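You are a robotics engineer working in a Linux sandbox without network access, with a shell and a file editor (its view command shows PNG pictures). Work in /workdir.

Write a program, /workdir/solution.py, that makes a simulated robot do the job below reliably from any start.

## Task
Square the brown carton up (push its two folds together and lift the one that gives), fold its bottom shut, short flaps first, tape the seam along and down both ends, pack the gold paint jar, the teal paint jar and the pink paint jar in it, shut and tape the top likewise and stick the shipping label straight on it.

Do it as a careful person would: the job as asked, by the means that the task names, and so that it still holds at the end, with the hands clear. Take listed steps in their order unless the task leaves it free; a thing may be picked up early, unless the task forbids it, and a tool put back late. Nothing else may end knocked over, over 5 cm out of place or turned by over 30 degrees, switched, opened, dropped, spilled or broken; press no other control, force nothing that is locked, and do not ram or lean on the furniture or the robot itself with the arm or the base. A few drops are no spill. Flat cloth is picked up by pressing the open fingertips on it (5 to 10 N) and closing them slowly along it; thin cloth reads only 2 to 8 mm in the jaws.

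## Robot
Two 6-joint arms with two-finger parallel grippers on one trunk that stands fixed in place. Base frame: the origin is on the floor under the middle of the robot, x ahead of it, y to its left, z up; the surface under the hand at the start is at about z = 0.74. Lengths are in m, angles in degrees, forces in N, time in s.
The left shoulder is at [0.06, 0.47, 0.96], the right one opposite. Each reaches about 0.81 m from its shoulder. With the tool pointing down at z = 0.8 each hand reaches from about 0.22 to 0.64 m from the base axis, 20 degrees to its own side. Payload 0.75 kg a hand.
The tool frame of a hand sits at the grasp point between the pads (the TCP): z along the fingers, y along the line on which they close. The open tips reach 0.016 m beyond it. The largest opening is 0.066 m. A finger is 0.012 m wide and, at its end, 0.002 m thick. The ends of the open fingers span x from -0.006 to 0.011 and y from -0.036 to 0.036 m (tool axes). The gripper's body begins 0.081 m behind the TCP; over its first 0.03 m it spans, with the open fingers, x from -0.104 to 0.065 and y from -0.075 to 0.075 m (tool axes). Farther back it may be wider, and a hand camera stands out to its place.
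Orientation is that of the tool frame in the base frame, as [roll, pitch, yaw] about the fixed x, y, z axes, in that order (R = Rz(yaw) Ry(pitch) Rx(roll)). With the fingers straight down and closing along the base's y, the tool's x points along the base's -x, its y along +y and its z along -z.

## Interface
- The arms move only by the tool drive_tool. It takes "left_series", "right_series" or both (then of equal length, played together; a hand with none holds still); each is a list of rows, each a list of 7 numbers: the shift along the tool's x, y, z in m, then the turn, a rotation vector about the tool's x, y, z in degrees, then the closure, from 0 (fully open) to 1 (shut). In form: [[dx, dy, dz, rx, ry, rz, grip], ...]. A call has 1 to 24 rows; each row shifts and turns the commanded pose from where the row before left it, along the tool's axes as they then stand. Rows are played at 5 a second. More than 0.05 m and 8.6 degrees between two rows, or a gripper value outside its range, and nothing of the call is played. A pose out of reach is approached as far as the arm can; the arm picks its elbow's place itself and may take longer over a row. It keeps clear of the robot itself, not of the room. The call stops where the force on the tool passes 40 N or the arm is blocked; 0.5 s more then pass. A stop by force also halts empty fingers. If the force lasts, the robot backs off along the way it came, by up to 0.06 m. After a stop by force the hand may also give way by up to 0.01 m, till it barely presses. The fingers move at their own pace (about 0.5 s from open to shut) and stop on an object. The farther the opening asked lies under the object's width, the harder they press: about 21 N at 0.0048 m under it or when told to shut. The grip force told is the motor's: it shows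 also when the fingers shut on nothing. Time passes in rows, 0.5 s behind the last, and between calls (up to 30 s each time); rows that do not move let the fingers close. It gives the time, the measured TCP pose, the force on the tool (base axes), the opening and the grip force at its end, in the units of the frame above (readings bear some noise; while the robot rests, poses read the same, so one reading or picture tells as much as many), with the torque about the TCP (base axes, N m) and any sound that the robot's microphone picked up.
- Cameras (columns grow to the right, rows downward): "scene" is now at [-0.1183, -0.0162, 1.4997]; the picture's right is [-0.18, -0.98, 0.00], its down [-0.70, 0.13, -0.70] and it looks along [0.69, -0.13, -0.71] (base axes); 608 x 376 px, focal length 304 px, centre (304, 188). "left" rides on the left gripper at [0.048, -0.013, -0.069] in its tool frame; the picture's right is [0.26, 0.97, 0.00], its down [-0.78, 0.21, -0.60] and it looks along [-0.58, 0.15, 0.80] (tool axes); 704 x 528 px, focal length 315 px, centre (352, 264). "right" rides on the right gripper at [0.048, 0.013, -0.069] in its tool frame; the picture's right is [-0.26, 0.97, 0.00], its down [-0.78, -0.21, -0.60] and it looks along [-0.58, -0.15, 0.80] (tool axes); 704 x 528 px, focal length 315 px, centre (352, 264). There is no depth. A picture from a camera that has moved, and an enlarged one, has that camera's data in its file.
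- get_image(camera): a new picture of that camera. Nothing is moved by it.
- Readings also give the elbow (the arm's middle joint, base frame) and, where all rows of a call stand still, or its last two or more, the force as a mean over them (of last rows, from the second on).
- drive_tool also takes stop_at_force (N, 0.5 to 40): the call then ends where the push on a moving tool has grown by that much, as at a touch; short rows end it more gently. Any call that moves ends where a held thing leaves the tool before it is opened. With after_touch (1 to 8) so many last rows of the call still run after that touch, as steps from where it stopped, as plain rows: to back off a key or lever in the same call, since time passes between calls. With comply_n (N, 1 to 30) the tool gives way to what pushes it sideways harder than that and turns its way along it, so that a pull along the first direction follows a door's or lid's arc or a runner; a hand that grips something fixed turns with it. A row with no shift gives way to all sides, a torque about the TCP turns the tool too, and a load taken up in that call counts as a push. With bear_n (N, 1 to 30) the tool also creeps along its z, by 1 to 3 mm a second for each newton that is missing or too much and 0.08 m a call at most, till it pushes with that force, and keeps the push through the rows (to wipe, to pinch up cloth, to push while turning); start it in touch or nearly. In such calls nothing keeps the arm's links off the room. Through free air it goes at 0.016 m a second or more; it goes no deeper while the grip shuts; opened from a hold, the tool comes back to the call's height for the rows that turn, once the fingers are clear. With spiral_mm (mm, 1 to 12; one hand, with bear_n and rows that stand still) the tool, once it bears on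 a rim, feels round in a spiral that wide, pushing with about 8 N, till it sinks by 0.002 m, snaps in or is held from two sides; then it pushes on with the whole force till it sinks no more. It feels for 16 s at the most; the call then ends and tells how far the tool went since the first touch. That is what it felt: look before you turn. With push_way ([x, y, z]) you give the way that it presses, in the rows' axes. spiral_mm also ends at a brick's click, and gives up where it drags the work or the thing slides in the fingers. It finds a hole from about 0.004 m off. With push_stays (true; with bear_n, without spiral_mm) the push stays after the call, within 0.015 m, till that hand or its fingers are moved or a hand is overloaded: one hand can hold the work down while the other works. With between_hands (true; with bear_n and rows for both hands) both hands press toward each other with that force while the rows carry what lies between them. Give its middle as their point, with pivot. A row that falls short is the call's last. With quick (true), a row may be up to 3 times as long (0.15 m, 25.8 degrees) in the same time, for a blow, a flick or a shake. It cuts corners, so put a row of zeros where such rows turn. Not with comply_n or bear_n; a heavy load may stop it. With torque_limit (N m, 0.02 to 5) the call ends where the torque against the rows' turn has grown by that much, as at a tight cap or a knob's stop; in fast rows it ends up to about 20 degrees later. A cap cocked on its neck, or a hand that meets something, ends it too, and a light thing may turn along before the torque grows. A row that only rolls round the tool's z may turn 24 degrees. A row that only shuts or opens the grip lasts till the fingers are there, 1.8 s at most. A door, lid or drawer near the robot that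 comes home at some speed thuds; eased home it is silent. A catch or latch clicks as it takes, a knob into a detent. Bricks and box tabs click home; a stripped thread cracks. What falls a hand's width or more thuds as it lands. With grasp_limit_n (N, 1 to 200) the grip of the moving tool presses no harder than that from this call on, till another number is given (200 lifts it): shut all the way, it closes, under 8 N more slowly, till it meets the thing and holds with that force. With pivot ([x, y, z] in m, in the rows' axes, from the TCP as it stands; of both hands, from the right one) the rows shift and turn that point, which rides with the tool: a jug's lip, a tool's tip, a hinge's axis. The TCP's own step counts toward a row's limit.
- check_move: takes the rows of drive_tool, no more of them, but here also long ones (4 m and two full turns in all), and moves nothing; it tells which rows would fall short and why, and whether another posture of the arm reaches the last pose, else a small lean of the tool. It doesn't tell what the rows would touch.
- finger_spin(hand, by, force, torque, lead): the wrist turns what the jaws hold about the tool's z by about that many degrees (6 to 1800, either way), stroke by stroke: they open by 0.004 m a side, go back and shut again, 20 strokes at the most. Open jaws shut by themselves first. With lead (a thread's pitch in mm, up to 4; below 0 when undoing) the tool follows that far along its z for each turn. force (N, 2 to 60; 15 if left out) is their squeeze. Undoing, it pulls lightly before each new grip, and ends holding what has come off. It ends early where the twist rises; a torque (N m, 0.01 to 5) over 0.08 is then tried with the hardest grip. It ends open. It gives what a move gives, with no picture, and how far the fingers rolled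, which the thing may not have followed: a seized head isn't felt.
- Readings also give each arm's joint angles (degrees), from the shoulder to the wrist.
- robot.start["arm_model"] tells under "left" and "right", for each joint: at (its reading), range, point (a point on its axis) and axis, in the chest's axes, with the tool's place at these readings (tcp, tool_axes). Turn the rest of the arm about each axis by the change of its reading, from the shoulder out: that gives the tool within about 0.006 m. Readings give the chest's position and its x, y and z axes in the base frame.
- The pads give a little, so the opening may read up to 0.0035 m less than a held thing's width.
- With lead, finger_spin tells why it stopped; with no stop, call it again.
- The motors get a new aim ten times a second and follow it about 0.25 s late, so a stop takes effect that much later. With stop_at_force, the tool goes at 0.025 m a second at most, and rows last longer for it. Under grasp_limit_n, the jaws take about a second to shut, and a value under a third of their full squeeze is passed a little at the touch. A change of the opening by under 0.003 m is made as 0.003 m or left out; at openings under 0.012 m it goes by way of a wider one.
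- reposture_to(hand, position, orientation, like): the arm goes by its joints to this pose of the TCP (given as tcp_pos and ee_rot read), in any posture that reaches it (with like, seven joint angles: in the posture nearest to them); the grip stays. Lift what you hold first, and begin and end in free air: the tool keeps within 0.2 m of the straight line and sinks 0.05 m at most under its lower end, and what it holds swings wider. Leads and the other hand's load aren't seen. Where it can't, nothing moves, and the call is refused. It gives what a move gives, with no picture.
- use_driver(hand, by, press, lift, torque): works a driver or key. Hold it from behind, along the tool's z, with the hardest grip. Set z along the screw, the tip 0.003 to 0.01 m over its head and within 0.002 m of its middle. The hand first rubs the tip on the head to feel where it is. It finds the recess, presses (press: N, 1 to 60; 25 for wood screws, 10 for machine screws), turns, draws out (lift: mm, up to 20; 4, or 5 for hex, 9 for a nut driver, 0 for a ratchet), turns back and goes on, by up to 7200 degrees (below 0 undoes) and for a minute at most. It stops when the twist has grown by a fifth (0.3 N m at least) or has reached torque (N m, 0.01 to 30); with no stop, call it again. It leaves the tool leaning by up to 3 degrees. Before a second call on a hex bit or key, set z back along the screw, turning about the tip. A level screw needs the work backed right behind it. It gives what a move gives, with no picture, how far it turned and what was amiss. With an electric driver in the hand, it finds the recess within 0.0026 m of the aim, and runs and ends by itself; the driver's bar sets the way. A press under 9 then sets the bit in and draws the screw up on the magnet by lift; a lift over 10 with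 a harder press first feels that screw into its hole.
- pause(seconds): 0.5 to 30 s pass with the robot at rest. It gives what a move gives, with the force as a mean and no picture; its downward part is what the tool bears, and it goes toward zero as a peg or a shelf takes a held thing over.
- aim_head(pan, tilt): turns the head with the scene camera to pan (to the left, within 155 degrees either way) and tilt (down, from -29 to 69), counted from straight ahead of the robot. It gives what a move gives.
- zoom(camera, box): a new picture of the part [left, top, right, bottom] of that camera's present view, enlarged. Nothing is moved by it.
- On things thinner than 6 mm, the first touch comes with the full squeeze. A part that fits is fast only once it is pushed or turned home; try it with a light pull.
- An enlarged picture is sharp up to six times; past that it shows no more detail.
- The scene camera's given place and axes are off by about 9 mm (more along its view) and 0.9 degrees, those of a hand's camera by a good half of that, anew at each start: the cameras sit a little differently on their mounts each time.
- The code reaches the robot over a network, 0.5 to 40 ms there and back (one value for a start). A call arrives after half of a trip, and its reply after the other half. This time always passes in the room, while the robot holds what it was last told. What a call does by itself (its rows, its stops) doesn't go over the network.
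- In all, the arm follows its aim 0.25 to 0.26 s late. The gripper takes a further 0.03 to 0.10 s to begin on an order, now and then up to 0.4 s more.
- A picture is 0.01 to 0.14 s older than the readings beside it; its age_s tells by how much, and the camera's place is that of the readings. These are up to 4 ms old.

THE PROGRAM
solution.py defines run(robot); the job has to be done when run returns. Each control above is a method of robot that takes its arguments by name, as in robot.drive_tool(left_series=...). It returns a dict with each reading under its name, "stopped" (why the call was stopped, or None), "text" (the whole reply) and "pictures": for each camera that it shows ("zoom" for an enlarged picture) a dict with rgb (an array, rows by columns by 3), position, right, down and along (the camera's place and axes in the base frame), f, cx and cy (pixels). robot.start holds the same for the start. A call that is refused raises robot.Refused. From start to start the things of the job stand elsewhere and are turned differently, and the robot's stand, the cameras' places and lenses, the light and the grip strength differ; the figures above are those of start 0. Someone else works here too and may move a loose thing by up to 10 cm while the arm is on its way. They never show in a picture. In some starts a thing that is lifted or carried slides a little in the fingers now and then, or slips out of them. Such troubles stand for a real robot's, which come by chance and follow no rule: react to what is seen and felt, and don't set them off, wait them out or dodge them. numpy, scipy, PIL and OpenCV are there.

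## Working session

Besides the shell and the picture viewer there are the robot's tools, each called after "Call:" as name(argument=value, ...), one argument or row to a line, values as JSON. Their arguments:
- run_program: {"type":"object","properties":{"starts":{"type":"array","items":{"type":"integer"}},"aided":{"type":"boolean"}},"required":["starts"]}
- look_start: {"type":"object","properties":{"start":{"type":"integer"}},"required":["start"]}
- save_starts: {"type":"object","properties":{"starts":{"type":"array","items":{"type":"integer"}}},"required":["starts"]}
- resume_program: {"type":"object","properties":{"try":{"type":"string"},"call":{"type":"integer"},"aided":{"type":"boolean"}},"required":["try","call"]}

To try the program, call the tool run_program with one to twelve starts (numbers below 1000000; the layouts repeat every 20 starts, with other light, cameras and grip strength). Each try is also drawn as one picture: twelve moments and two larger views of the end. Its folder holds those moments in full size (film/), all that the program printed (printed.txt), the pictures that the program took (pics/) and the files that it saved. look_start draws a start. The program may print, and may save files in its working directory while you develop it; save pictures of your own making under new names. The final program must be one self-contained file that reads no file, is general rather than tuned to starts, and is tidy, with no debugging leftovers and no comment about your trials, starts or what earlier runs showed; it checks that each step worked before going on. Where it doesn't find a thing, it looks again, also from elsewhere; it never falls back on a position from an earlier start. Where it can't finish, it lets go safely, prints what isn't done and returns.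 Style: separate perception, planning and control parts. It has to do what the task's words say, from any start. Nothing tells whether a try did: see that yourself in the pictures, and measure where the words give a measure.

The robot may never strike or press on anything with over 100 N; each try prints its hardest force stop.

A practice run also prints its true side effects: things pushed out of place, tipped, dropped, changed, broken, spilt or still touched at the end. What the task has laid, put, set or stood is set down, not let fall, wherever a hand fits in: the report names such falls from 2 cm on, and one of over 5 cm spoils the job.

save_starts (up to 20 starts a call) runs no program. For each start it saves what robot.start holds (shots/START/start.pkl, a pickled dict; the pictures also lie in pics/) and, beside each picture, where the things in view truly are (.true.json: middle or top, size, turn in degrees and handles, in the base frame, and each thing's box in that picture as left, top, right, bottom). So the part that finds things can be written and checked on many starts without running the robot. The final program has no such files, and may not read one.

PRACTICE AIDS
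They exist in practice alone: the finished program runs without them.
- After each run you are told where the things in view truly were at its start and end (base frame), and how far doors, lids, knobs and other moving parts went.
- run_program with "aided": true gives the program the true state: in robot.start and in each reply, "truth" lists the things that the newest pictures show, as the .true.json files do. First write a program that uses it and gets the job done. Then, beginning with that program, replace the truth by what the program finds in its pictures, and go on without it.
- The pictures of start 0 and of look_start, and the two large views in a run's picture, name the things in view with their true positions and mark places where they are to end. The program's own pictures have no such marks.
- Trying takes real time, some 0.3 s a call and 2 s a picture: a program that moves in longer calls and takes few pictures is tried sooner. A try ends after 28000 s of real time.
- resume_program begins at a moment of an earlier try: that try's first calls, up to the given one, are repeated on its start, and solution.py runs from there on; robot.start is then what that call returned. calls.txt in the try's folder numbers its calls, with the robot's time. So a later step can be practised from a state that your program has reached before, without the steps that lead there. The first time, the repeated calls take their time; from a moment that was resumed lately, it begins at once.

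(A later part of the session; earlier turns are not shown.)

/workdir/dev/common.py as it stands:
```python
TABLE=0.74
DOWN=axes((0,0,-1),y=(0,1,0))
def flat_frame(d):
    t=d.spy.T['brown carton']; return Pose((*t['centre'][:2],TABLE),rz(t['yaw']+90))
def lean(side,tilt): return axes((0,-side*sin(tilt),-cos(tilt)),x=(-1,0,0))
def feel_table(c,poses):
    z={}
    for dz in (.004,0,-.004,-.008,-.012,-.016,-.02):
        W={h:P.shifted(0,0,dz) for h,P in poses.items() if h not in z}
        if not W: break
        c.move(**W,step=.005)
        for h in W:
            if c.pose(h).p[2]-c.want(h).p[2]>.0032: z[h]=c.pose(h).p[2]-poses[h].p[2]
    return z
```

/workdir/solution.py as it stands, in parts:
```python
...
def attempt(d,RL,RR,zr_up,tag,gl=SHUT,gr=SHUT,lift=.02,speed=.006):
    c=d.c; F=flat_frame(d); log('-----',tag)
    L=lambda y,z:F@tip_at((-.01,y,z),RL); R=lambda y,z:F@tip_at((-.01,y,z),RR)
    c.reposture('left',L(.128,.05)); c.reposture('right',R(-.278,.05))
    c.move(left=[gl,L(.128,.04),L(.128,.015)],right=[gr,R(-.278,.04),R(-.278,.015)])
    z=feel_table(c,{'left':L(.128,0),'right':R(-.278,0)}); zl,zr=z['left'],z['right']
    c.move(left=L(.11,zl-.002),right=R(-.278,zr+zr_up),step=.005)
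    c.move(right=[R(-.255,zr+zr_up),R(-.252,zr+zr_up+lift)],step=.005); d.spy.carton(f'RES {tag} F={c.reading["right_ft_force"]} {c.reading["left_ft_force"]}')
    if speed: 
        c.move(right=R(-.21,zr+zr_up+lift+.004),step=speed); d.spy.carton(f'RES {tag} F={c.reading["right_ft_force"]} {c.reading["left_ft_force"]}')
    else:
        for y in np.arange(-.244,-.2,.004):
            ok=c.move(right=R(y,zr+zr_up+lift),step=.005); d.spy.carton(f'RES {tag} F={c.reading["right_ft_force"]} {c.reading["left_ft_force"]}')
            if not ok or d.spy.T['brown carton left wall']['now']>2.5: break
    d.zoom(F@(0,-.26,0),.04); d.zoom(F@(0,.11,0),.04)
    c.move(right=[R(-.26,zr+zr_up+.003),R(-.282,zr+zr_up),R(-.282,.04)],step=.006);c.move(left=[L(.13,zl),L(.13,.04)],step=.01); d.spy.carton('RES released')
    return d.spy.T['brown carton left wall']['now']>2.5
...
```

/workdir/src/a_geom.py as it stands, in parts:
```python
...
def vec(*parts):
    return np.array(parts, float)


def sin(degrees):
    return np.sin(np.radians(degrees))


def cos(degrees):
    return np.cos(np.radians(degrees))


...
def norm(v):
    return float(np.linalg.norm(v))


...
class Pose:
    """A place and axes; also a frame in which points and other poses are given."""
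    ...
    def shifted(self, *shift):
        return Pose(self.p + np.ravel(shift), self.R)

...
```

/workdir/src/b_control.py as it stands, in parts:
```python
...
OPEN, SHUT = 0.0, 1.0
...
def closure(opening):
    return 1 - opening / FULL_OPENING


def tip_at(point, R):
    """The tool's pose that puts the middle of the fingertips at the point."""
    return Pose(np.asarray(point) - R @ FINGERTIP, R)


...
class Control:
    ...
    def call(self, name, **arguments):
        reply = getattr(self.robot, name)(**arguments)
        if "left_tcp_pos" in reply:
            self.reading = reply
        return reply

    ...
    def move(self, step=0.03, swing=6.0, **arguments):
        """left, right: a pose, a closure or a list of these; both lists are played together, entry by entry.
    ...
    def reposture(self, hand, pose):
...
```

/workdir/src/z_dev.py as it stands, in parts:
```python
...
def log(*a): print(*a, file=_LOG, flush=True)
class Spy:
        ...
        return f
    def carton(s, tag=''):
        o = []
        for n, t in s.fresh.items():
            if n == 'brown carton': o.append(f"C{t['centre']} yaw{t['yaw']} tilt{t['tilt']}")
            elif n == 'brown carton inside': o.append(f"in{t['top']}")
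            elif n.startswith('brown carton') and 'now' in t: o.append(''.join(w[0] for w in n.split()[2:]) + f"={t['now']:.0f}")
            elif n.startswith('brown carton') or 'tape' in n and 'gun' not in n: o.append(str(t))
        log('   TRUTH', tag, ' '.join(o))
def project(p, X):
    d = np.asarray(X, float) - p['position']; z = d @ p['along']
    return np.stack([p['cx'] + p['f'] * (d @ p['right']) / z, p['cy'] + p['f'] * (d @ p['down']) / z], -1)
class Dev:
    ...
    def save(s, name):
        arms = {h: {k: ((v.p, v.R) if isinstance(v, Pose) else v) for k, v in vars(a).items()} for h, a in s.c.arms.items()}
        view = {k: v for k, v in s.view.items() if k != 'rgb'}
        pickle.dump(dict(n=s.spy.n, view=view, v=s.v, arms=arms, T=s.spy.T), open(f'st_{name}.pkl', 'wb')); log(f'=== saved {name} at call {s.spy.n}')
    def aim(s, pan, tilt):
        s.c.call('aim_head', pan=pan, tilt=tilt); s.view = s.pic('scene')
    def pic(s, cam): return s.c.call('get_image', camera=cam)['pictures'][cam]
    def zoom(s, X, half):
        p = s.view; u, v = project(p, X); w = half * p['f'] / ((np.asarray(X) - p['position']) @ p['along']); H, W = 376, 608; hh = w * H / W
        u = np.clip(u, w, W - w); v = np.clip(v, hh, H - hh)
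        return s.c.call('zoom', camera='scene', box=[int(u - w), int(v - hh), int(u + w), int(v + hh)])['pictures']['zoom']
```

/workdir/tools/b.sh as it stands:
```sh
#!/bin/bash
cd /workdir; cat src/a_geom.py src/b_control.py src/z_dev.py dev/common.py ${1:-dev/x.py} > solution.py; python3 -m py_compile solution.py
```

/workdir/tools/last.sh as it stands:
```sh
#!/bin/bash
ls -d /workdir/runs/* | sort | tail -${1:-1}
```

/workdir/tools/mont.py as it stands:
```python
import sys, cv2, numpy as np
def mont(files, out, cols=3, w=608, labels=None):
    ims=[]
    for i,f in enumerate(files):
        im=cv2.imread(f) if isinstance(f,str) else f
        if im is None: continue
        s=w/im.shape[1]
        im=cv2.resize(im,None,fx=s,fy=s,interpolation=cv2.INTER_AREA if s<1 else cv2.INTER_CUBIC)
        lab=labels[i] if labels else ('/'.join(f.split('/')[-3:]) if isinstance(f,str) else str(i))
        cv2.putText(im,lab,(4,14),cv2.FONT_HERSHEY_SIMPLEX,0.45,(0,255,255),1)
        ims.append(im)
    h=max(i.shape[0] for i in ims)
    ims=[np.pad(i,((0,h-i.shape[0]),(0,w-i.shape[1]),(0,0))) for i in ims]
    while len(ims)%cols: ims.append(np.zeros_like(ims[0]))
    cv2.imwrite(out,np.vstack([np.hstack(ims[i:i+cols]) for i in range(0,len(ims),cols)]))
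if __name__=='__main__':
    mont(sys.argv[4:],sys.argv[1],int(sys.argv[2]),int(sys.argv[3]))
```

```bash
cd /workdir && cat > dev/x.py <<'EOF'
def fold_c(th): return vec(0,-.11-.15*cos(th),.0035+.15*sin(th))
def open_tube(d):
    c=d.c; F=flat_frame(d); RL,RR=lean(1,19),lean(-1,19); x0=-.01
    L=lambda y,z,R=RL:F@tip_at((x0,y,z),R); R=lambda y,z:F@tip_at((x0,y,z),RR)
    c.reposture('left',L(.128,.09)); c.reposture('right',R(-.278,.09))
    c.move(left=[SHUT,L(.128,.04),L(.128,.015)],right=[SHUT,R(-.278,.04),R(-.278,.015)])
    z=feel_table(c,{'left':L(.128,0),'right':R(-.278,0)}); zl,zr=z['left'],z['right']; log('table',z)
    c.move(left=L(.11,zl-.002),right=R(-.278,zr+.001),step=.005)
    c.move(right=[R(-.255,zr+.001),R(-.252,zr+.021)],step=.005); d.spy.carton('prelift')
    arc=lambda th,push:R(-.264+.15*(1-cos(th))+push,zr+.001+.15*sin(th))
    c.move(right=arc(8,.029),step=.003); d.spy.carton('push')
    for th,push in ((14,.03),(20,.028),(30,.018),(45,.01),(62,.008)):
        c.move(right=arc(th,push),step=.006); d.spy.carton(f'arc {th}')
    c.move(right=[arc(45,0),arc(35,-.02),arc(35,-.04)],step=.015); d.spy.carton('released')
    d.pic('scene')
    d.v.update(F=(F.p,F.R),zl=zl,zr=zr)
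    d.save('half')
    # fork
    def fork(th,press,tilt=None,gap=.06):
        tilt=90-th/2 if tilt is None else tilt
        # lower tip on the right wall, upper tip on the back wall
        C=fold_c(th)+vec(x0,-.0035,.0035+zr); way=vec(0,cos(th),-sin(th))
        s=gap*sin(tilt)/sin(th); lower=C+s*way; upper=lower+gap*vec(0,cos(tilt),sin(tilt))
        return F@tip_at((lower+upper)/2+press*way,lean(-1,tilt))
    c.move(left=L(.113,zl+.002,lean(1,32)),right=[closure(.06),fork(32,0,35).shifted(0,-.04,.02)],step=.02)
    c.move(right=fork(32,0,35),step=.01); d.spy.carton('forked')
    for th in (45,60,72):
        c.move(right=fork(th,.004,40),step=.01); d.spy.carton(f'fork {th}')
    d.pic('scene')
    c.move(left=[L(.125,zl+.02,lean(1,32)),L(.22,.15,lean(1,32)),L(.3,.22,lean(1,32))],step=.02); d.spy.carton('left gone')
    for th in (82,92,102,112,120,127):
        c.move(right=fork(th,.004,40 if th<100 else 35),step=.01); d.spy.carton(f'fork {th}')
    d.pic('scene')
    c.move(right=[fork(112,0,35),fork(100,-.004,40),fork(90,-.01,40),fork(90,-.01,40).shifted(0,-.04,.04)],step=.01); d.spy.carton('released')
    c.call('pause',seconds=5); d.spy.carton('later')
    d.pic('scene'); d.save('square')
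def run(robot):
    d=Dev(robot); c=d.c
    c.reposture('left',Pose((.33,.25,1.02),DOWN)); c.reposture('right',Pose((.33,-.33,1.02),DOWN))
    d.aim(-5,50)
    open_tube(d)
EOF
tools/b.sh
cat > tools/show.sh <<'EOF'
#!/bin/bash
# show.sh [cols] [width] [grep] [picture grep]
cd /workdir; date; d=$(tools/last.sh); cat $d/log.txt | grep -E "${3:-.}" | cut -c1-200; python3 tools/mont.py v/a.png ${1:-3} ${2:-600} $(ls $d/pics/*.png | grep -v '000_' | grep -E "${4:-.}")
EOF
```

```text
(no output)
```

Call:
run_program(
  starts=[14],
  aided=true,
)

```text
start 14: the program ran to its end; ended at 61 s after 39 calls; force stops 0; side effects: none; picture: runs/023_start14/film.png
truly, at the start (base frame, m): brown carton middle [0.378, -0.125, 0.742], turned -90.0 degrees; gold paint jar middle [0.285, 0.065, 0.772], turned -83.0 degrees; brown carton inside top [0.336, -0.125, 0.818], turned -90.0 degrees; teal paint jar middle [0.323, 0.197, 0.772], turned 6.0 degrees; pink paint jar middle [0.405, 0.152, 0.772], turned 20.0 degrees; shipping label middle [0.52, 0.13, 0.815], turned -90.0 degrees; brown carton left bottom flap middle [0.296, -0.09, 0.748], turned to 0.0 degrees (shut 90.0, open 0.0); brown carton front bottom flap middle [0.292, -0.125, 0.742], turned to 0.0 degrees (shut 90.0, open 0.0); brown carton left wall middle [0.378, -0.09, 0.748], turned to 2.0 degrees (shut 90.0, open 0.0); brown carton back bottom flap middle [0.292, -0.275, 0.751], turned to 0.0 degrees (shut 90.0, open 0.0); brown carton back wall middle [0.378, -0.275, 0.751], turned to 178.0 degrees (shut 90.0, open 0.0); label feeder middle [0.546, 0.13, 0.777], turned -90.0 degrees; purple t-shirt middle [0.349, 0.353, 0.761], its own corners (two of the hem, then the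 upper outer ends) [[0.306, 0.345, 0.745], [0.292, 0.372, 0.742], [0.335, 0.308, 0.741], [0.292, 0.426, 0.741]], the middle of its top edge [0.388, 0.342, 0.746], 27% lying open; brown carton left top flap middle [0.46, -0.09, 0.748], turned to 0.0 degrees (shut 90.0, open 0.0); brown carton front top flap middle [0.464, -0.125, 0.742], turned to 0.0 degrees (shut 90.0, open 0.0); brown carton back top flap middle [0.464, -0.275, 0.751], turned to 0.0 degrees (shut 90.0, open 0.0)
truly, at the end (base frame, m): brown carton middle [0.38, -0.126, 0.742], turned -90.0 degrees; gold paint jar middle [0.285, 0.065, 0.772], turned -83.0 degrees; brown carton inside top [0.338, -0.126, 0.818], turned -90.0 degrees; teal paint jar middle [0.323, 0.197, 0.772], turned 6.0 degrees; pink paint jar middle [0.405, 0.152, 0.772], turned 20.0 degrees; shipping label middle [0.52, 0.13, 0.815], turned -90.0 degrees; brown carton back wall middle [0.38, -0.27, 0.789], turned to 163.2 degrees (shut 90.0, open 0.0); brown carton back bottom flap middle [0.293, -0.269, 0.789], turned to 0.0 degrees (shut 90.0, open 0.0); brown carton back top flap middle [0.466, -0.27, 0.789], turned to 0.0 degrees (shut 90.0, open 0.0); brown carton right bottom flap middle [0.297, -0.308, 0.763], turned to -0.0 degrees (shut 90.0, open 0.0); brown carton left wall middle [0.38, -0.087, 0.767], turned to 16.8 degrees (shut 90.0, open 0.0); brown carton front bottom flap middle [0.294, -0.126, 0.742], turned to 0.4 degrees (shut 90.0, open 0.0); brown carton left bottom flap middle [0.298, -0.087, 0.767], turned to 0.0 degrees (shut 90.0, open 0.0); brown carton front top flap middle [0.467, -0.127, 0.742], turned to 0.0 degrees (shut 90.0, open 0.0); brown carton left top flap middle [0.463, -0.088, 0.767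], turned to 0.0 degrees (shut 90.0, open 0.0); label feeder middle [0.546, 0.13, 0.777], turned -90.0 degrees
truly, parts that move: brown carton left bottom flap turns from 90 (shut) to 0 (open) degrees: 0 at the start, 0 to 0 on the way, 0 at the end; brown carton front bottom flap turns from 90 (shut) to 0 (open) degrees: 0 at the start, 0 to 0.4 on the way, 0.4 at the end; brown carton left wall turns from 90 (shut) to 0 (open) degrees: 2 at the start, 2 to 62.3 on the way, 16.8 at the end; brown carton back bottom flap turns from 90 (shut) to 0 (open) degrees: 0 at the start, 0 to 0 on the way, 0 at the end; brown carton back wall turns from 90 (shut) to 0 (open) degrees: 178 at the start, 117.7 to 178 on the way, 163.2 at the end; brown carton left top flap turns from 90 (shut) to 0 (open) degrees: 0 at the start, 0 to 0 on the way, 0 at the end; brown carton front top flap turns from 90 (shut) to 0 (open) degrees: 0 at the start, 0 to 0 on the way, 0 at the end; brown carton back top flap turns from 90 (shut) to 0 (open) degrees: 0 at the start, 0 to 0 on the way, 0 at the end
```

```bash
cd /workdir && tools/show.sh 3 600 | sed 's/ lbf.*//; s/ in\[[^]]*\]//'
```

```text
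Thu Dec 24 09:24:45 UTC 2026
#7 t=8.4 l p=[0.371 0.009 0.769] e=[ 1  1 -1] r=[0 0 0] F=[ 2 -2  4] w=0.0 g=24 room=25
#7 t=8.4 r p=[ 0.371 -0.408  0.77 ] e=[1 0 0] r=[0 0 0] F=[1 0 4] w=0.0 g=24 room=48
#8 t=9.7 l p=[0.37  0.011 0.757] e=[ 0  2 -2] r=[1 0 0] F=[-3  4  4] w=0.0 g=24 room=23
#8 t=9.7 r p=[ 0.37  -0.408  0.758] e=[ 0  0 -1] r=[0 0 0] F=[-1  0  4] w=0.0 g=24 room=47
#9 t=10.6 l p=[0.37  0.009 0.755] e=[0 0 0] r=[0 0 0] F=[-1  2  4] w=0.0 g=24 room=23
#9 t=10.6 r p=[ 0.369 -0.408  0.755] e=[-1  0  0] r=[0 0 0] F=[-6 -1  8] w=0.0 g=24 room=47
#10 t=11.6 l p=[0.369 0.009 0.75 ] e=[-1  1 -1] r=[0 0 0] F=[-4  6  3] w=0.0 g=24 room=22
#10 t=11.6 r p=[ 0.369 -0.409  0.754] e=[-1  0  3] r=[0 0 1] F=[-15  -5  25] w=0.0 g=24 room=46
#11 t=12.5 l p=[0.37  0.009 0.748] e=[0 0 1] r=[0 0 0] F=[-8 11 10] w=0.0 g=24 room=22
#12 t=13.4 l p=[0.37  0.007 0.748] e=[ 0 -1  5] r=[0 0 0] F=[-10  15  12] w=0.0 g=24 room=21
table {'right': np.float64(-0.0006282972095891237), 'left': np.float64(-0.006828297209589107)}
#13 t=14.9 l p=[ 0.374 -0.007  0.748] e=[4 2 2] r=[0 0 0] F=[-7 15  7] w=0.0 g=23 room=19
#13 t=14.9 r p=[ 0.369 -0.409  0.755] e=[-1  0  0] r=[0 0 0] F=[ 0  0 -5] w=0.0 g=25 room=47
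#14 t=17.6 r p=[ 0.371 -0.392  0.773] e=[  1 -10  -2] r=[-1  0  0] F=[ -1 -12  -7] w=0.0 g=24 room=48
   TRUTH prelift C[0.378, -0.124, 0.747] yaw-90.0 tilt3 lw=2
#15 t=19.6 r p=[ 0.378 -0.384  0.774] e=[  8 -20  -2] r=[-1 -1  0] F=[  3 -25  -2] w=0.0 g=24 room=49
   TRUTH push C[0.385, -0.118, 0.742] yaw-90.0 tilt0 lw=9
#16 t=20.9 r p=[ 0.377 -0.379  0.79 ] e=[  7 -20  -1] r=[-2 -1  0] F=[ -1 -25  -4] w=0.0 g=24 room=49
   TRUTH arc 14 C[0.386, -0.117, 0.742] yaw-91.0 tilt0 lw=15
#17 t=22.2 r p=[ 0.376 -0.374  0.807] e=[  6 -17   0] r=[-1 -1 -1] F=[ -2 -22  -2] w=0.0 g=24 room=49
   TRUTH arc 20 C[0.386, -0.117, 0.742] yaw-91.0 tilt0 lw=22
#18 t=23.7 r p=[ 0.374 -0.363  0.831] e=[ 4 -7  0] r=[-1 -1  0] F=[  0 -10  -4] w=0.0 g=24 room=50
   TRUTH arc 30 C[0.385, -0.118, 0.742] yaw-91.0 tilt0 lw=32
#19 t=25.6 r p=[ 0.371 -0.343  0.861] e=[ 1 -3 -1] r=[0 0 0] F=[-1 -4 -7] w=0.0 g=25 room=53
   TRUTH arc 45 C[0.384, -0.119, 0.743] yaw-92.0 tilt1 lw=44
#20 t=28.0 r p=[ 0.371 -0.309  0.887] e=[ 1 -2 -1] r=[-1  0  0] F=[ 0 -3 -7] w=0.0 g=24 room=56
   TRUTH arc 62 C[0.383, -0.121, 0.743] yaw-92.0 tilt1 lw=62
#21 t=30.7 r p=[ 0.37  -0.406  0.842] e=[0 1 1] r=[0 0 0] F=[2 1 2] w=0.0 g=24 room=50
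   TRUTH released C[0.382, -0.124, 0.742] yaw-91.0 tilt0 lw=18
=== saved half at call 22
#23 t=33.2 l p=[ 0.37  -0.004  0.75 ] e=[0 0 1] r=[0 0 0] F=[  8 -10  -6] w=0.0 g=24 room=23
#23 t=33.2 r p=[ 0.37  -0.335  0.841] e=[ 0  0 -1] r=[0 0 0] F=[ 2 -1  4] w=0.06 g=0 room=49
#24 t=35.1 r p=[ 0.373 -0.295  0.822] e=[3 0 0] r=[0 0 0] F=[-7 -2  3] w=0.06 g=0 room=50
   TRUTH forked C[0.38, -0.126, 0.742] yaw-90.0 tilt0 bw=163 lw=17 bbf=0 rbf=-0 btf=0
#25 t=36.7 r p=[ 0.374 -0.289  0.843] e=[4 1 1] r=[0 0 0] F=[ 7  2 -5] w=0.06 g=0 room=50
   TRUTH fork 45 C[0.38, -0.126, 0.742] yaw-90.0 tilt0 bw=163 lw=17 bbf=0 btf=0 rbf=-0
#26 t=38.2 r p=[ 0.371 -0.276  0.864] e=[ 1  0 -1] r=[0 0 0] F=[ 0  0 -7] w=0.06 g=0 room=51
   TRUTH fork 60 C[0.38, -0.126, 0.742] yaw-90.0 tilt0 bw=163 lw=17 bbf=0
#27 t=39.5 r p=[ 0.371 -0.258  0.877] e=[ 1  0 -1] r=[0 0 0] F=[ 0 -1 -6] w=0.06 g=0 room=52
   TRUTH fork 72 C[0.38, -0.126, 0.742] yaw-90.0 tilt0 lw=17 bw=163
#29 t=43.9 l p=[0.37  0.184 0.974] e=[1 1 1] r=[0 0 0] F=[ 9 -7  0] w=0.0 g=24 room=66
   TRUTH left gone C[0.38, -0.126, 0.742] yaw-90.0 tilt0 bw=163 bbf=0 btf=0 rbf=-0 lw=17 fbf=0 ftf=0
#30 t=45.2 r p=[ 0.371 -0.24   0.883] e=[ 1  0 -1] r=[0 0 0] F=[ 0  0 -6] w=0.06 g=0 room=54
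   TRUTH fork 82 C[0.38, -0.126, 0.742] yaw-90.0 tilt0 bw=163 bbf=0 btf=0 rbf=-0 lw=17 fbf=0
#31 t=46.5 r p=[ 0.371 -0.221  0.886] e=[1 1 0] r=[0 0 0] F=[-7 -4  3] w=0.06 g=0 room=55
   TRUTH fork 92 C[0.38, -0.126, 0.742] yaw-90.0 tilt0 bw=163 bbf=0 btf=0 rbf=-0 lw=17 fbf=0
#32 t=48.0 r p=[ 0.371 -0.2    0.885] e=[1 0 0] r=[0 0 0] F=[-8 -4  1] w=0.06 g=0 room=59
   TRUTH fork 102 C[0.38, -0.126, 0.742] yaw-90.0 tilt0 bw=163 bbf=0 btf=0 lw=17 fbf=0
#33 t=49.3 r p=[ 0.371 -0.181  0.878] e=[1 1 0] r=[0 0 0] F=[-8 -5  2] w=0.06 g=0 room=57
   TRUTH fork 112 C[0.38, -0.126, 0.742] yaw-90.0 tilt0 bw=163 lw=17 bbf=0 btf=0
#34 t=50.5 r p=[ 0.371 -0.169  0.869] e=[1 1 0] r=[0 0 0] F=[-7 -4  2] w=0.06 g=0 room=54
   TRUTH fork 120 C[0.38, -0.126, 0.742] yaw-90.0 tilt0 bw=163 lw=17
#35 t=51.6 r p=[ 0.371 -0.16   0.86 ] e=[1 1 1] r=[0 0 0] F=[-7 -5  3] w=0.06 g=0 room=53
   TRUTH fork 127 C[0.38, -0.126, 0.742] yaw-90.0 tilt0 lw=17 bw=163
#37 t=55.5 r p=[ 0.37  -0.266  0.939] e=[ 0  0 -1] r=[0 0 0] F=[ 0  2 -6] w=0.06 g=0 room=56
   TRUTH released C[0.38, -0.126, 0.742] yaw-90.0 tilt0 bw=163 bbf=0 btf=0 rbf=-0 lw=17 fbf=0
   TRUTH later C[0.38, -0.126, 0.742] yaw-90.0 tilt0 bw=163 bbf=0 btf=0 rbf=-0 lw=17 fbf=0
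=== saved square at call 39
```

```bash
cd /workdir && cat > dev/x.py <<'EOF'
def open_tube(d,tilt=20,gap=.056):
    c=d.c; F=flat_frame(d); RL,RR=lean(1,19),lean(-1,tilt); x0=-.01
    L=lambda y,z,R=RL:F@tip_at((x0,y,z),R)
    R=lambda y,z:F@tip_at((x0,y+gap/2*cos(tilt),z+gap/2*sin(tilt)),RR)
    c.reposture('left',L(.128,.09)); c.reposture('right',R(-.278,.09))
    c.move(left=[SHUT,L(.128,.04),L(.128,.015)],right=[closure(gap),R(-.278,.04),R(-.278,.015)])
    z=feel_table(c,{'left':L(.128,0),'right':R(-.278,0)}); zl,zr=z['left'],z['right']; log('table',z)
    c.move(left=L(.11,zl-.002),right=R(-.278,zr+.001),step=.005)
    c.move(right=R(-.255,zr+.001),step=.005); d.zoom(F@(0,-.26,0),.05)
    c.move(right=R(-.252,zr+.021),step=.005); d.spy.carton('prelift')
    arc=lambda th,push,down=0:R(-.264+.15*(1-cos(th))+push,zr+.001+.15*sin(th)-down)
    c.move(right=arc(8,.029),step=.003); d.spy.carton('push'); d.zoom(F@(0,-.26,0),.05)
    for th,push,down in ((14,.03,0),(20,.028,0),(30,.018,0),(45,.01,.003),(62,.008,.008)):
        c.move(right=arc(th,push,down),step=.006); d.spy.carton(f'arc {th}')
    c.move(left=L(.113,zl+.002,lean(1,32)))
    c.move(right=arc(74,.008,.012),step=.006); d.spy.carton(f'arc 74')
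    d.zoom(F@(0,-.1,0.08),.25)
    c.move(left=[L(.125,zl+.02,lean(1,32)),L(.22,.15,lean(1,32)),L(.3,.22,lean(1,32))],step=.02); d.spy.carton('left gone')
    for th in (82,92,102,112,120,127):
        c.move(right=arc(th,.008,.012),step=.01); d.spy.carton(f'fork {th}')
    d.zoom(F@(0,-.0,0.08),.25)
    d.v.update(F=(F.p,F.R),zl=zl,zr=zr)
    d.save('over')
    c.move(right=[arc(112,0,0),arc(100,-.004,-.01),arc(90,-.01,-.04)],step=.01); d.spy.carton('released')
    c.call('pause',seconds=5); d.spy.carton('later')
    d.zoom(F@(0,-.0,0.08),.25); d.save('square')
def run(robot):
    d=Dev(robot); c=d.c
    c.reposture('left',Pose((.33,.25,1.02),DOWN)); c.reposture('right',Pose((.33,-.33,1.02),DOWN))
    d.aim(-5,50)
    open_tube(d)
EOF
tools/b.sh
python3 - <<'EOF'
import re
s=open('/workdir/src/z_dev.py').read()
old=s[s.index("    def carton(s, tag=''):"):s.index("def project(p, X):")]
new='''    def carton(s, tag=''):
        o = []; fl = []
        for n, t in s.fresh.items():
            if n == 'brown carton': o.insert(0, f"C{t['centre']} yaw{t['yaw']} tilt{t['tilt']}")
            elif n.startswith('brown carton') and 'now' in t:
                k = ''.join(w[0] for w in n.split()[2:])
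                if abs(t['now']) > .7: fl.append(k + f"={t['now']:.0f}")
            elif n != 'brown carton inside' and n.startswith('brown carton') or 'tape' in n and 'gun' not in n: o.append(str(t))
        log('   TRUTH', tag, ' '.join(o + sorted(fl)))
'''
open('/workdir/src/z_dev.py','w').write(s.replace(old,new))
EOF
tools/b.sh
```

```text
(no output)
```

Call:
run_program(
  starts=[14],
  aided=true,
)

```text
start 14: the program ran to its end; ended at 55 s after 37 calls; force stops 1, the hardest at 40 N; side effects: order carton right is still touched; picture: runs/024_start14/film.png
truly, at the start (base frame, m): brown carton middle [0.378, -0.125, 0.742], turned -90.0 degrees; gold paint jar middle [0.285, 0.065, 0.772], turned -83.0 degrees; brown carton inside top [0.336, -0.125, 0.818], turned -90.0 degrees; teal paint jar middle [0.323, 0.197, 0.772], turned 6.0 degrees; pink paint jar middle [0.405, 0.152, 0.772], turned 20.0 degrees; shipping label middle [0.52, 0.13, 0.815], turned -90.0 degrees; brown carton left bottom flap middle [0.296, -0.09, 0.748], turned to 0.0 degrees (shut 90.0, open 0.0); brown carton front bottom flap middle [0.292, -0.125, 0.742], turned to 0.0 degrees (shut 90.0, open 0.0); brown carton left wall middle [0.378, -0.09, 0.748], turned to 2.0 degrees (shut 90.0, open 0.0); brown carton back bottom flap middle [0.292, -0.275, 0.751], turned to 0.0 degrees (shut 90.0, open 0.0); brown carton back wall middle [0.378, -0.275, 0.751], turned to 178.0 degrees (shut 90.0, open 0.0); label feeder middle [0.546, 0.13, 0.777], turned -90.0 degrees; purple t-shirt middle [0.349, 0.353, 0.761], its own corners (two of the hem, then the upper outer ends) [[0.306, 0.345, 0.745], [0.292, 0.372, 0.742], [0.335, 0.308, 0.741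], [0.292, 0.426, 0.741]], the middle of its top edge [0.388, 0.342, 0.746], 27% lying open; brown carton left top flap middle [0.46, -0.09, 0.748], turned to 0.0 degrees (shut 90.0, open 0.0); brown carton front top flap middle [0.464, -0.125, 0.742], turned to 0.0 degrees (shut 90.0, open 0.0); brown carton back top flap middle [0.464, -0.275, 0.751], turned to 0.0 degrees (shut 90.0, open 0.0)
truly, at the end (base frame, m): brown carton middle [0.372, -0.011, 0.797], turned -91.0 degrees; gold paint jar middle [0.293, 0.146, 0.772], turned -81.0 degrees; brown carton inside top [0.33, 0.029, 0.863], turned -91.0 degrees; teal paint jar middle [0.323, 0.197, 0.772], turned 6.0 degrees; pink paint jar middle [0.405, 0.152, 0.772], turned 20.0 degrees; shipping label middle [0.529, 0.161, 0.815], turned -99.0 degrees; brown carton right wall middle [0.37, -0.169, 0.893], turned to 2.0 degrees (shut 90.0, open 0.0); brown carton back wall middle [0.37, -0.135, 0.881], turned to 178.0 degrees (shut 90.0, open 0.0); brown carton right top flap middle [0.452, -0.17, 0.893], turned to -0.0 degrees (shut 90.0, open 0.0); brown carton right bottom flap middle [0.287, -0.168, 0.893], turned to -0.0 degrees (shut 90.0, open 0.0); brown carton back top flap middle [0.456, -0.136, 0.881], turned to 0.0 degrees (shut 90.0, open 0.0); brown carton back bottom flap middle [0.284, -0.134, 0.881], turned to 0.0 degrees (shut 90.0, open 0.0); brown carton front top flap middle [0.458, -0.012, 0.796], turned to -1.3 degrees (shut 90.0, open 0.0); brown carton front bottom flap middle [0.285, -0.01, 0.797], turned to -0.1 degrees (shut 90.0, open 0.0); brown carton left wall middle [0.372, 0.023, 0.785], turned to 2.0 degrees (shut 90.0, open 0.0); brown carton left bottom flap middle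 [0.289, 0.024, 0.785], turned to 0.4 degrees (shut 90.0, open 0.0)
truly, parts that move: brown carton left bottom flap turns from 90 (shut) to 0 (open) degrees: 0 at the start, 0 to 0.4 on the way, 0.4 at the end; brown carton front bottom flap turns from 90 (shut) to 0 (open) degrees: 0 at the start, -0.1 to 0 on the way, -0.1 at the end; brown carton left wall turns from 90 (shut) to 0 (open) degrees: 2 at the start, 2 to 2 on the way, 2 at the end; brown carton back bottom flap turns from 90 (shut) to 0 (open) degrees: 0 at the start, 0 to 0 on the way, 0 at the end; brown carton back wall turns from 90 (shut) to 0 (open) degrees: 178 at the start, 178 to 178 on the way, 178 at the end; brown carton left top flap turns from 90 (shut) to 0 (open) degrees: 0 at the start, 0 to 2.1 on the way, 1.5 at the end; brown carton front top flap turns from 90 (shut) to 0 (open) degrees: 0 at the start, -1.8 to 0.1 on the way, -1.3 at the end; brown carton back top flap turns from 90 (shut) to 0 (open) degrees: 0 at the start, 0 to 0 on the way, 0 at the end
```

```bash
cd /workdir && tools/show.sh 3 600 . zoom | tail -n +9
```

```text
#10 t=11.5 r p=[ 0.371 -0.382  0.765] e=[1 0 4] r=[0 0 0] F=[-9 -4 21] w=0.0557 g=0 room=47
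#11 t=12.5 l p=[0.37  0.01  0.748] e=[0 1 1] r=[0 0 0] F=[-9 14 12] w=0.0 g=24 room=22
#12 t=13.4 l p=[0.371 0.009 0.749] e=[1 1 5] r=[0 0 0] F=[-10  15  15] w=0.0 g=24 room=21
table {'right': np.float64(-1.1645945693361526e-05), 'left': np.float64(-0.006528297209589029)}
#13 t=14.9 l p=[ 0.374 -0.007  0.748] e=[4 2 2] r=[0 0 0] F=[-7 14  6] w=0.0 g=23 room=19
#13 t=14.9 r p=[ 0.371 -0.382  0.765] e=[1 0 0] r=[0 0 0] F=[ 6  0 -4] w=0.056 g=0 room=48
#14 t=16.6 r p=[ 0.375 -0.364  0.767] e=[ 5 -5  1] r=[ 0 -1  0] F=[-5 -8  4] w=0.057 g=3 room=48
#16 t=18.4 r p=[ 0.372 -0.363  0.782] e=[ 2 -7 -3] r=[-1  0  0] F=[ -1 -10  -8] w=0.0574 g=4 room=49
   TRUTH prelift C[0.377, -0.125, 0.746] yaw-90.0 tilt2 bw=178 lw=2
#17 t=20.8 r p=[ 0.378 -0.355  0.784] e=[  8 -18  -2] r=[-1 -1 -1] F=[ -8 -23   2] w=0.0593 g=10 room=50
   TRUTH push C[0.383, -0.119, 0.747] yaw-90.0 tilt3 bw=178 lw=2
#19 t=22.1 r p=[ 0.376 -0.353  0.797] e=[  6 -19  -4] r=[-2  0 -1] F=[ -2 -24  -5] w=0.0595 g=10 room=50
   TRUTH arc 14 C[0.383, -0.118, 0.751] yaw-91.0 tilt5 bw=178 lw=2
#20 t=23.4 r p=[ 0.375 -0.35   0.813] e=[  5 -19  -4] r=[-2  0 -1] F=[ -2 -24  -5] w=0.0595 g=10 room=51
   TRUTH arc 20 C[0.383, -0.117, 0.756] yaw-91.0 tilt7 bw=178 lw=2
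#21 t=25.0 r p=[ 0.375 -0.347  0.838] e=[  5 -17  -3] r=[-1  0  0] F=[ -2 -20  -5] w=0.0587 g=8 room=52
   TRUTH arc 30 C[0.383, -0.117, 0.763] yaw-91.0 tilt11 bw=178 lw=2
#22 t=26.9 r p=[ 0.378 -0.338  0.869] e=[  8 -23   0] r=[-2 -1 -1] F=[ -1 -26   0] w=0.0597 g=11 room=54
   TRUTH arc 45 C[0.384, -0.115, 0.772] yaw-90.0 tilt16 bw=178 lw=2
#23 t=29.5 r p=[ 0.374 -0.286  0.894] e=[ 5 -5  4] r=[ 0 -1  0] F=[-1 -8 -1] w=0.0568 g=5 room=58
   TRUTH arc 62 C[0.384, -0.107, 0.794] yaw-91.0 tilt29 bw=178 lw=2
#24 t=31.0 l p=[0.375 0.002 0.746] e=[ 5  5 -3] r=[1 0 0] F=[10 -7 -8] w=0.0 g=24 room=23
#25 t=33.0 r p=[ 0.379 -0.261  0.906] e=[  9 -10   8] r=[ 0 -2  0] F=[ -8 -18  11] w=0.0581 g=12 room=61
   TRUTH arc 74 C[0.384, -0.1, 0.802] yaw-90.0 tilt33 bw=178 lw=2
#27 t=37.3 l p=[0.37  0.184 0.974] e=[0 1 0] r=[0 0 0] F=[ 8 -7 -1] w=0.0 g=24 room=66
   TRUTH left gone C[0.379, -0.089, 0.801] yaw-90.0 tilt33 bw=178 lw=2
#28 t=38.6 r p=[ 0.373 -0.231  0.906] e=[3 0 4] r=[ 0 -1  0] F=[-8 -7  2] w=0.0576 g=10 room=62
   TRUTH fork 82 C[0.379, -0.07, 0.802] yaw-90.0 tilt33 bw=178 lw=2
#29 t=40.1 r p=[ 0.374 -0.205  0.908] e=[4 0 5] r=[ 0 -1  0] F=[-8 -7  2] w=0.0574 g=9 room=60
   TRUTH fork 92 C[0.38, -0.045, 0.802] yaw-90.0 tilt34 bw=178 lw=2
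#30 t=41.7 r p=[ 0.375 -0.182  0.907] e=[ 5 -3  7] r=[ 1 -1  0] F=[-11 -16   9] w=0.0574 g=9 room=58
   TRUTH fork 102 C[0.381, -0.022, 0.802] yaw-90.0 tilt33 bw=178 lw=2
#31 t=43.2 r p=[ 0.382 -0.162  0.91 ] e=[12 -8 17] r=[ 1 -1 -2] F=[-12 -25  18] w=0.0583 g=14 room=54
   TRUTH fork 112 C[0.391, -0.014, 0.805] yaw-93.0 tilt36 bw=178 ftf=-2 ltf=2 lw=2
#32 t=44.2 r p=[ 0.385 -0.158  0.912] e=[ 15 -23  28] r=[ 1 -2 -2] F=[6 4 4] w=0.0576 g=12 room=52
   !! stopped in row 3 (right hand): the force on the tool passed its limit at 40 N (the readings are from after the stop); the commanded pose is now the measured one []
   TRUTH fork 120 C[0.393, -0.011, 0.806] yaw-93.0 tilt36 bw=178 ftf=-2 ltf=2 lw=2
#33 t=46.3 r p=[ 0.387 -0.127  0.906] e=[17 -7 32] r=[ 3 -2 -4] F=[-13 -28  22] w=0.0581 g=12 room=49
   TRUTH fork 127 C[0.4, 0.021, 0.804] yaw-95.0 tilt35 bw=178 ftf=-2 ltf=2 lw=2
=== saved over at call 34
#35 t=49.4 r p=[ 0.37  -0.196  0.93 ] e=[  0  32 -26] r=[ 1 -1  0] F=[2 1 1] w=0.0559 g=0 room=67
   !! stopped in row 11 (right hand): the held thing left the tool; the commanded pose is now the measured one []
   TRUTH released C[0.372, -0.011, 0.797] yaw-91.0 tilt30 bw=178 ftf=-1 ltf=2 lw=2 rw=2
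   TRUTH later C[0.372, -0.011, 0.797] yaw-91.0 tilt30 bw=178 ftf=-1 ltf=2 lw=2 rw=2
=== saved square at call 37
```

View /workdir/v/a.png

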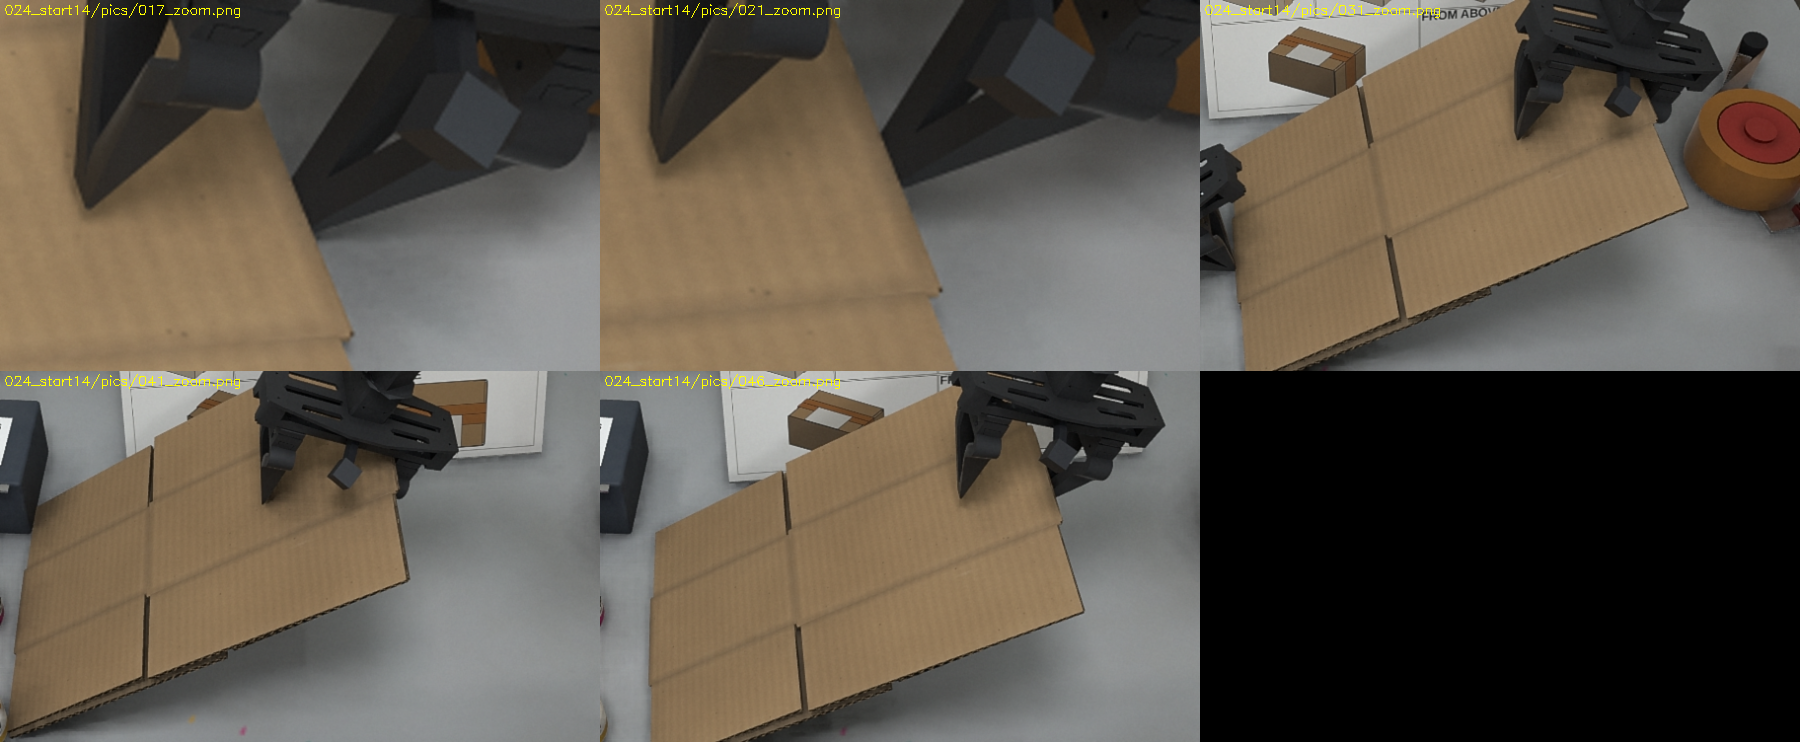

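```bash
cd /workdir
cat > dev/x.py <<'EOF'
def attempt(d,tl,tr,lift=.02,zup=.001):
    c=d.c; F=flat_frame(d); RL,RR=lean(1,tl),lean(-1,tr)
    L=lambda y,z:F@tip_at((-.005,y,z),RL); R=lambda y,z:F@tip_at((-.005,y,z),RR)
    c.reposture('left',L(.128,.05)); c.reposture('right',R(-.278,.05))
    c.move(left=[SHUT,L(.128,.04),L(.128,.012)],right=[SHUT,R(-.278,.04),R(-.278,.012)])
    z=feel_table(c,{'left':L(.128,0),'right':R(-.278,0)}); zl,zr=z['left'],z['right']
    c.move(left=L(.11,zl-.002),right=R(-.278,zr+zup),step=.005)
    c.move(right=[R(-.255,zr+zup),R(-.252,zr+zup+lift)],step=.005); res='FAIL'
    for y in np.arange(-.248,-.2,.004):
        ok=c.move(right=R(y,zr+zup+lift),step=.005); f=norm(c.reading['right_ft_force']); lw=d.spy.T['brown carton left wall']['now']
        if not ok: res='stop'; break
        if lw>4: res='gave'; break
        if f>34: break
    log(f'RES {tl}/{tr} lift={lift} zup={zup}: {res} y={y:.3f} F={f:.0f} lw={lw} tilt={d.spy.T["brown carton"]["tilt"]} z={zl:.4f},{zr:.4f}')
    c.move(right=[R(-.26,zr+zup+.003),R(-.282,zr+zup),R(-.282,.04)],step=.006);c.move(left=[L(.13,zl),L(.13,.04)],step=.01); d.spy.carton('released')
def run(robot):
    d=Dev(robot); c=d.c
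    c.reposture('left',Pose((.33,.25,1.02),DOWN)); c.reposture('right',Pose((.33,-.33,1.02),DOWN))
    d.aim(-5,50); F=flat_frame(d)
    c.move(left=F@tip_at((0,.128,.12),lean(1,20)),right=F@tip_at((0,-.278,.12),lean(-1,20)))
    for tl,tr in ((19,19),(24,12),(12,12),(24,24),(12,24),(19,5)):
        attempt(d,tl,tr)
EOF
tools/b.sh
```

```text
(no output)
```

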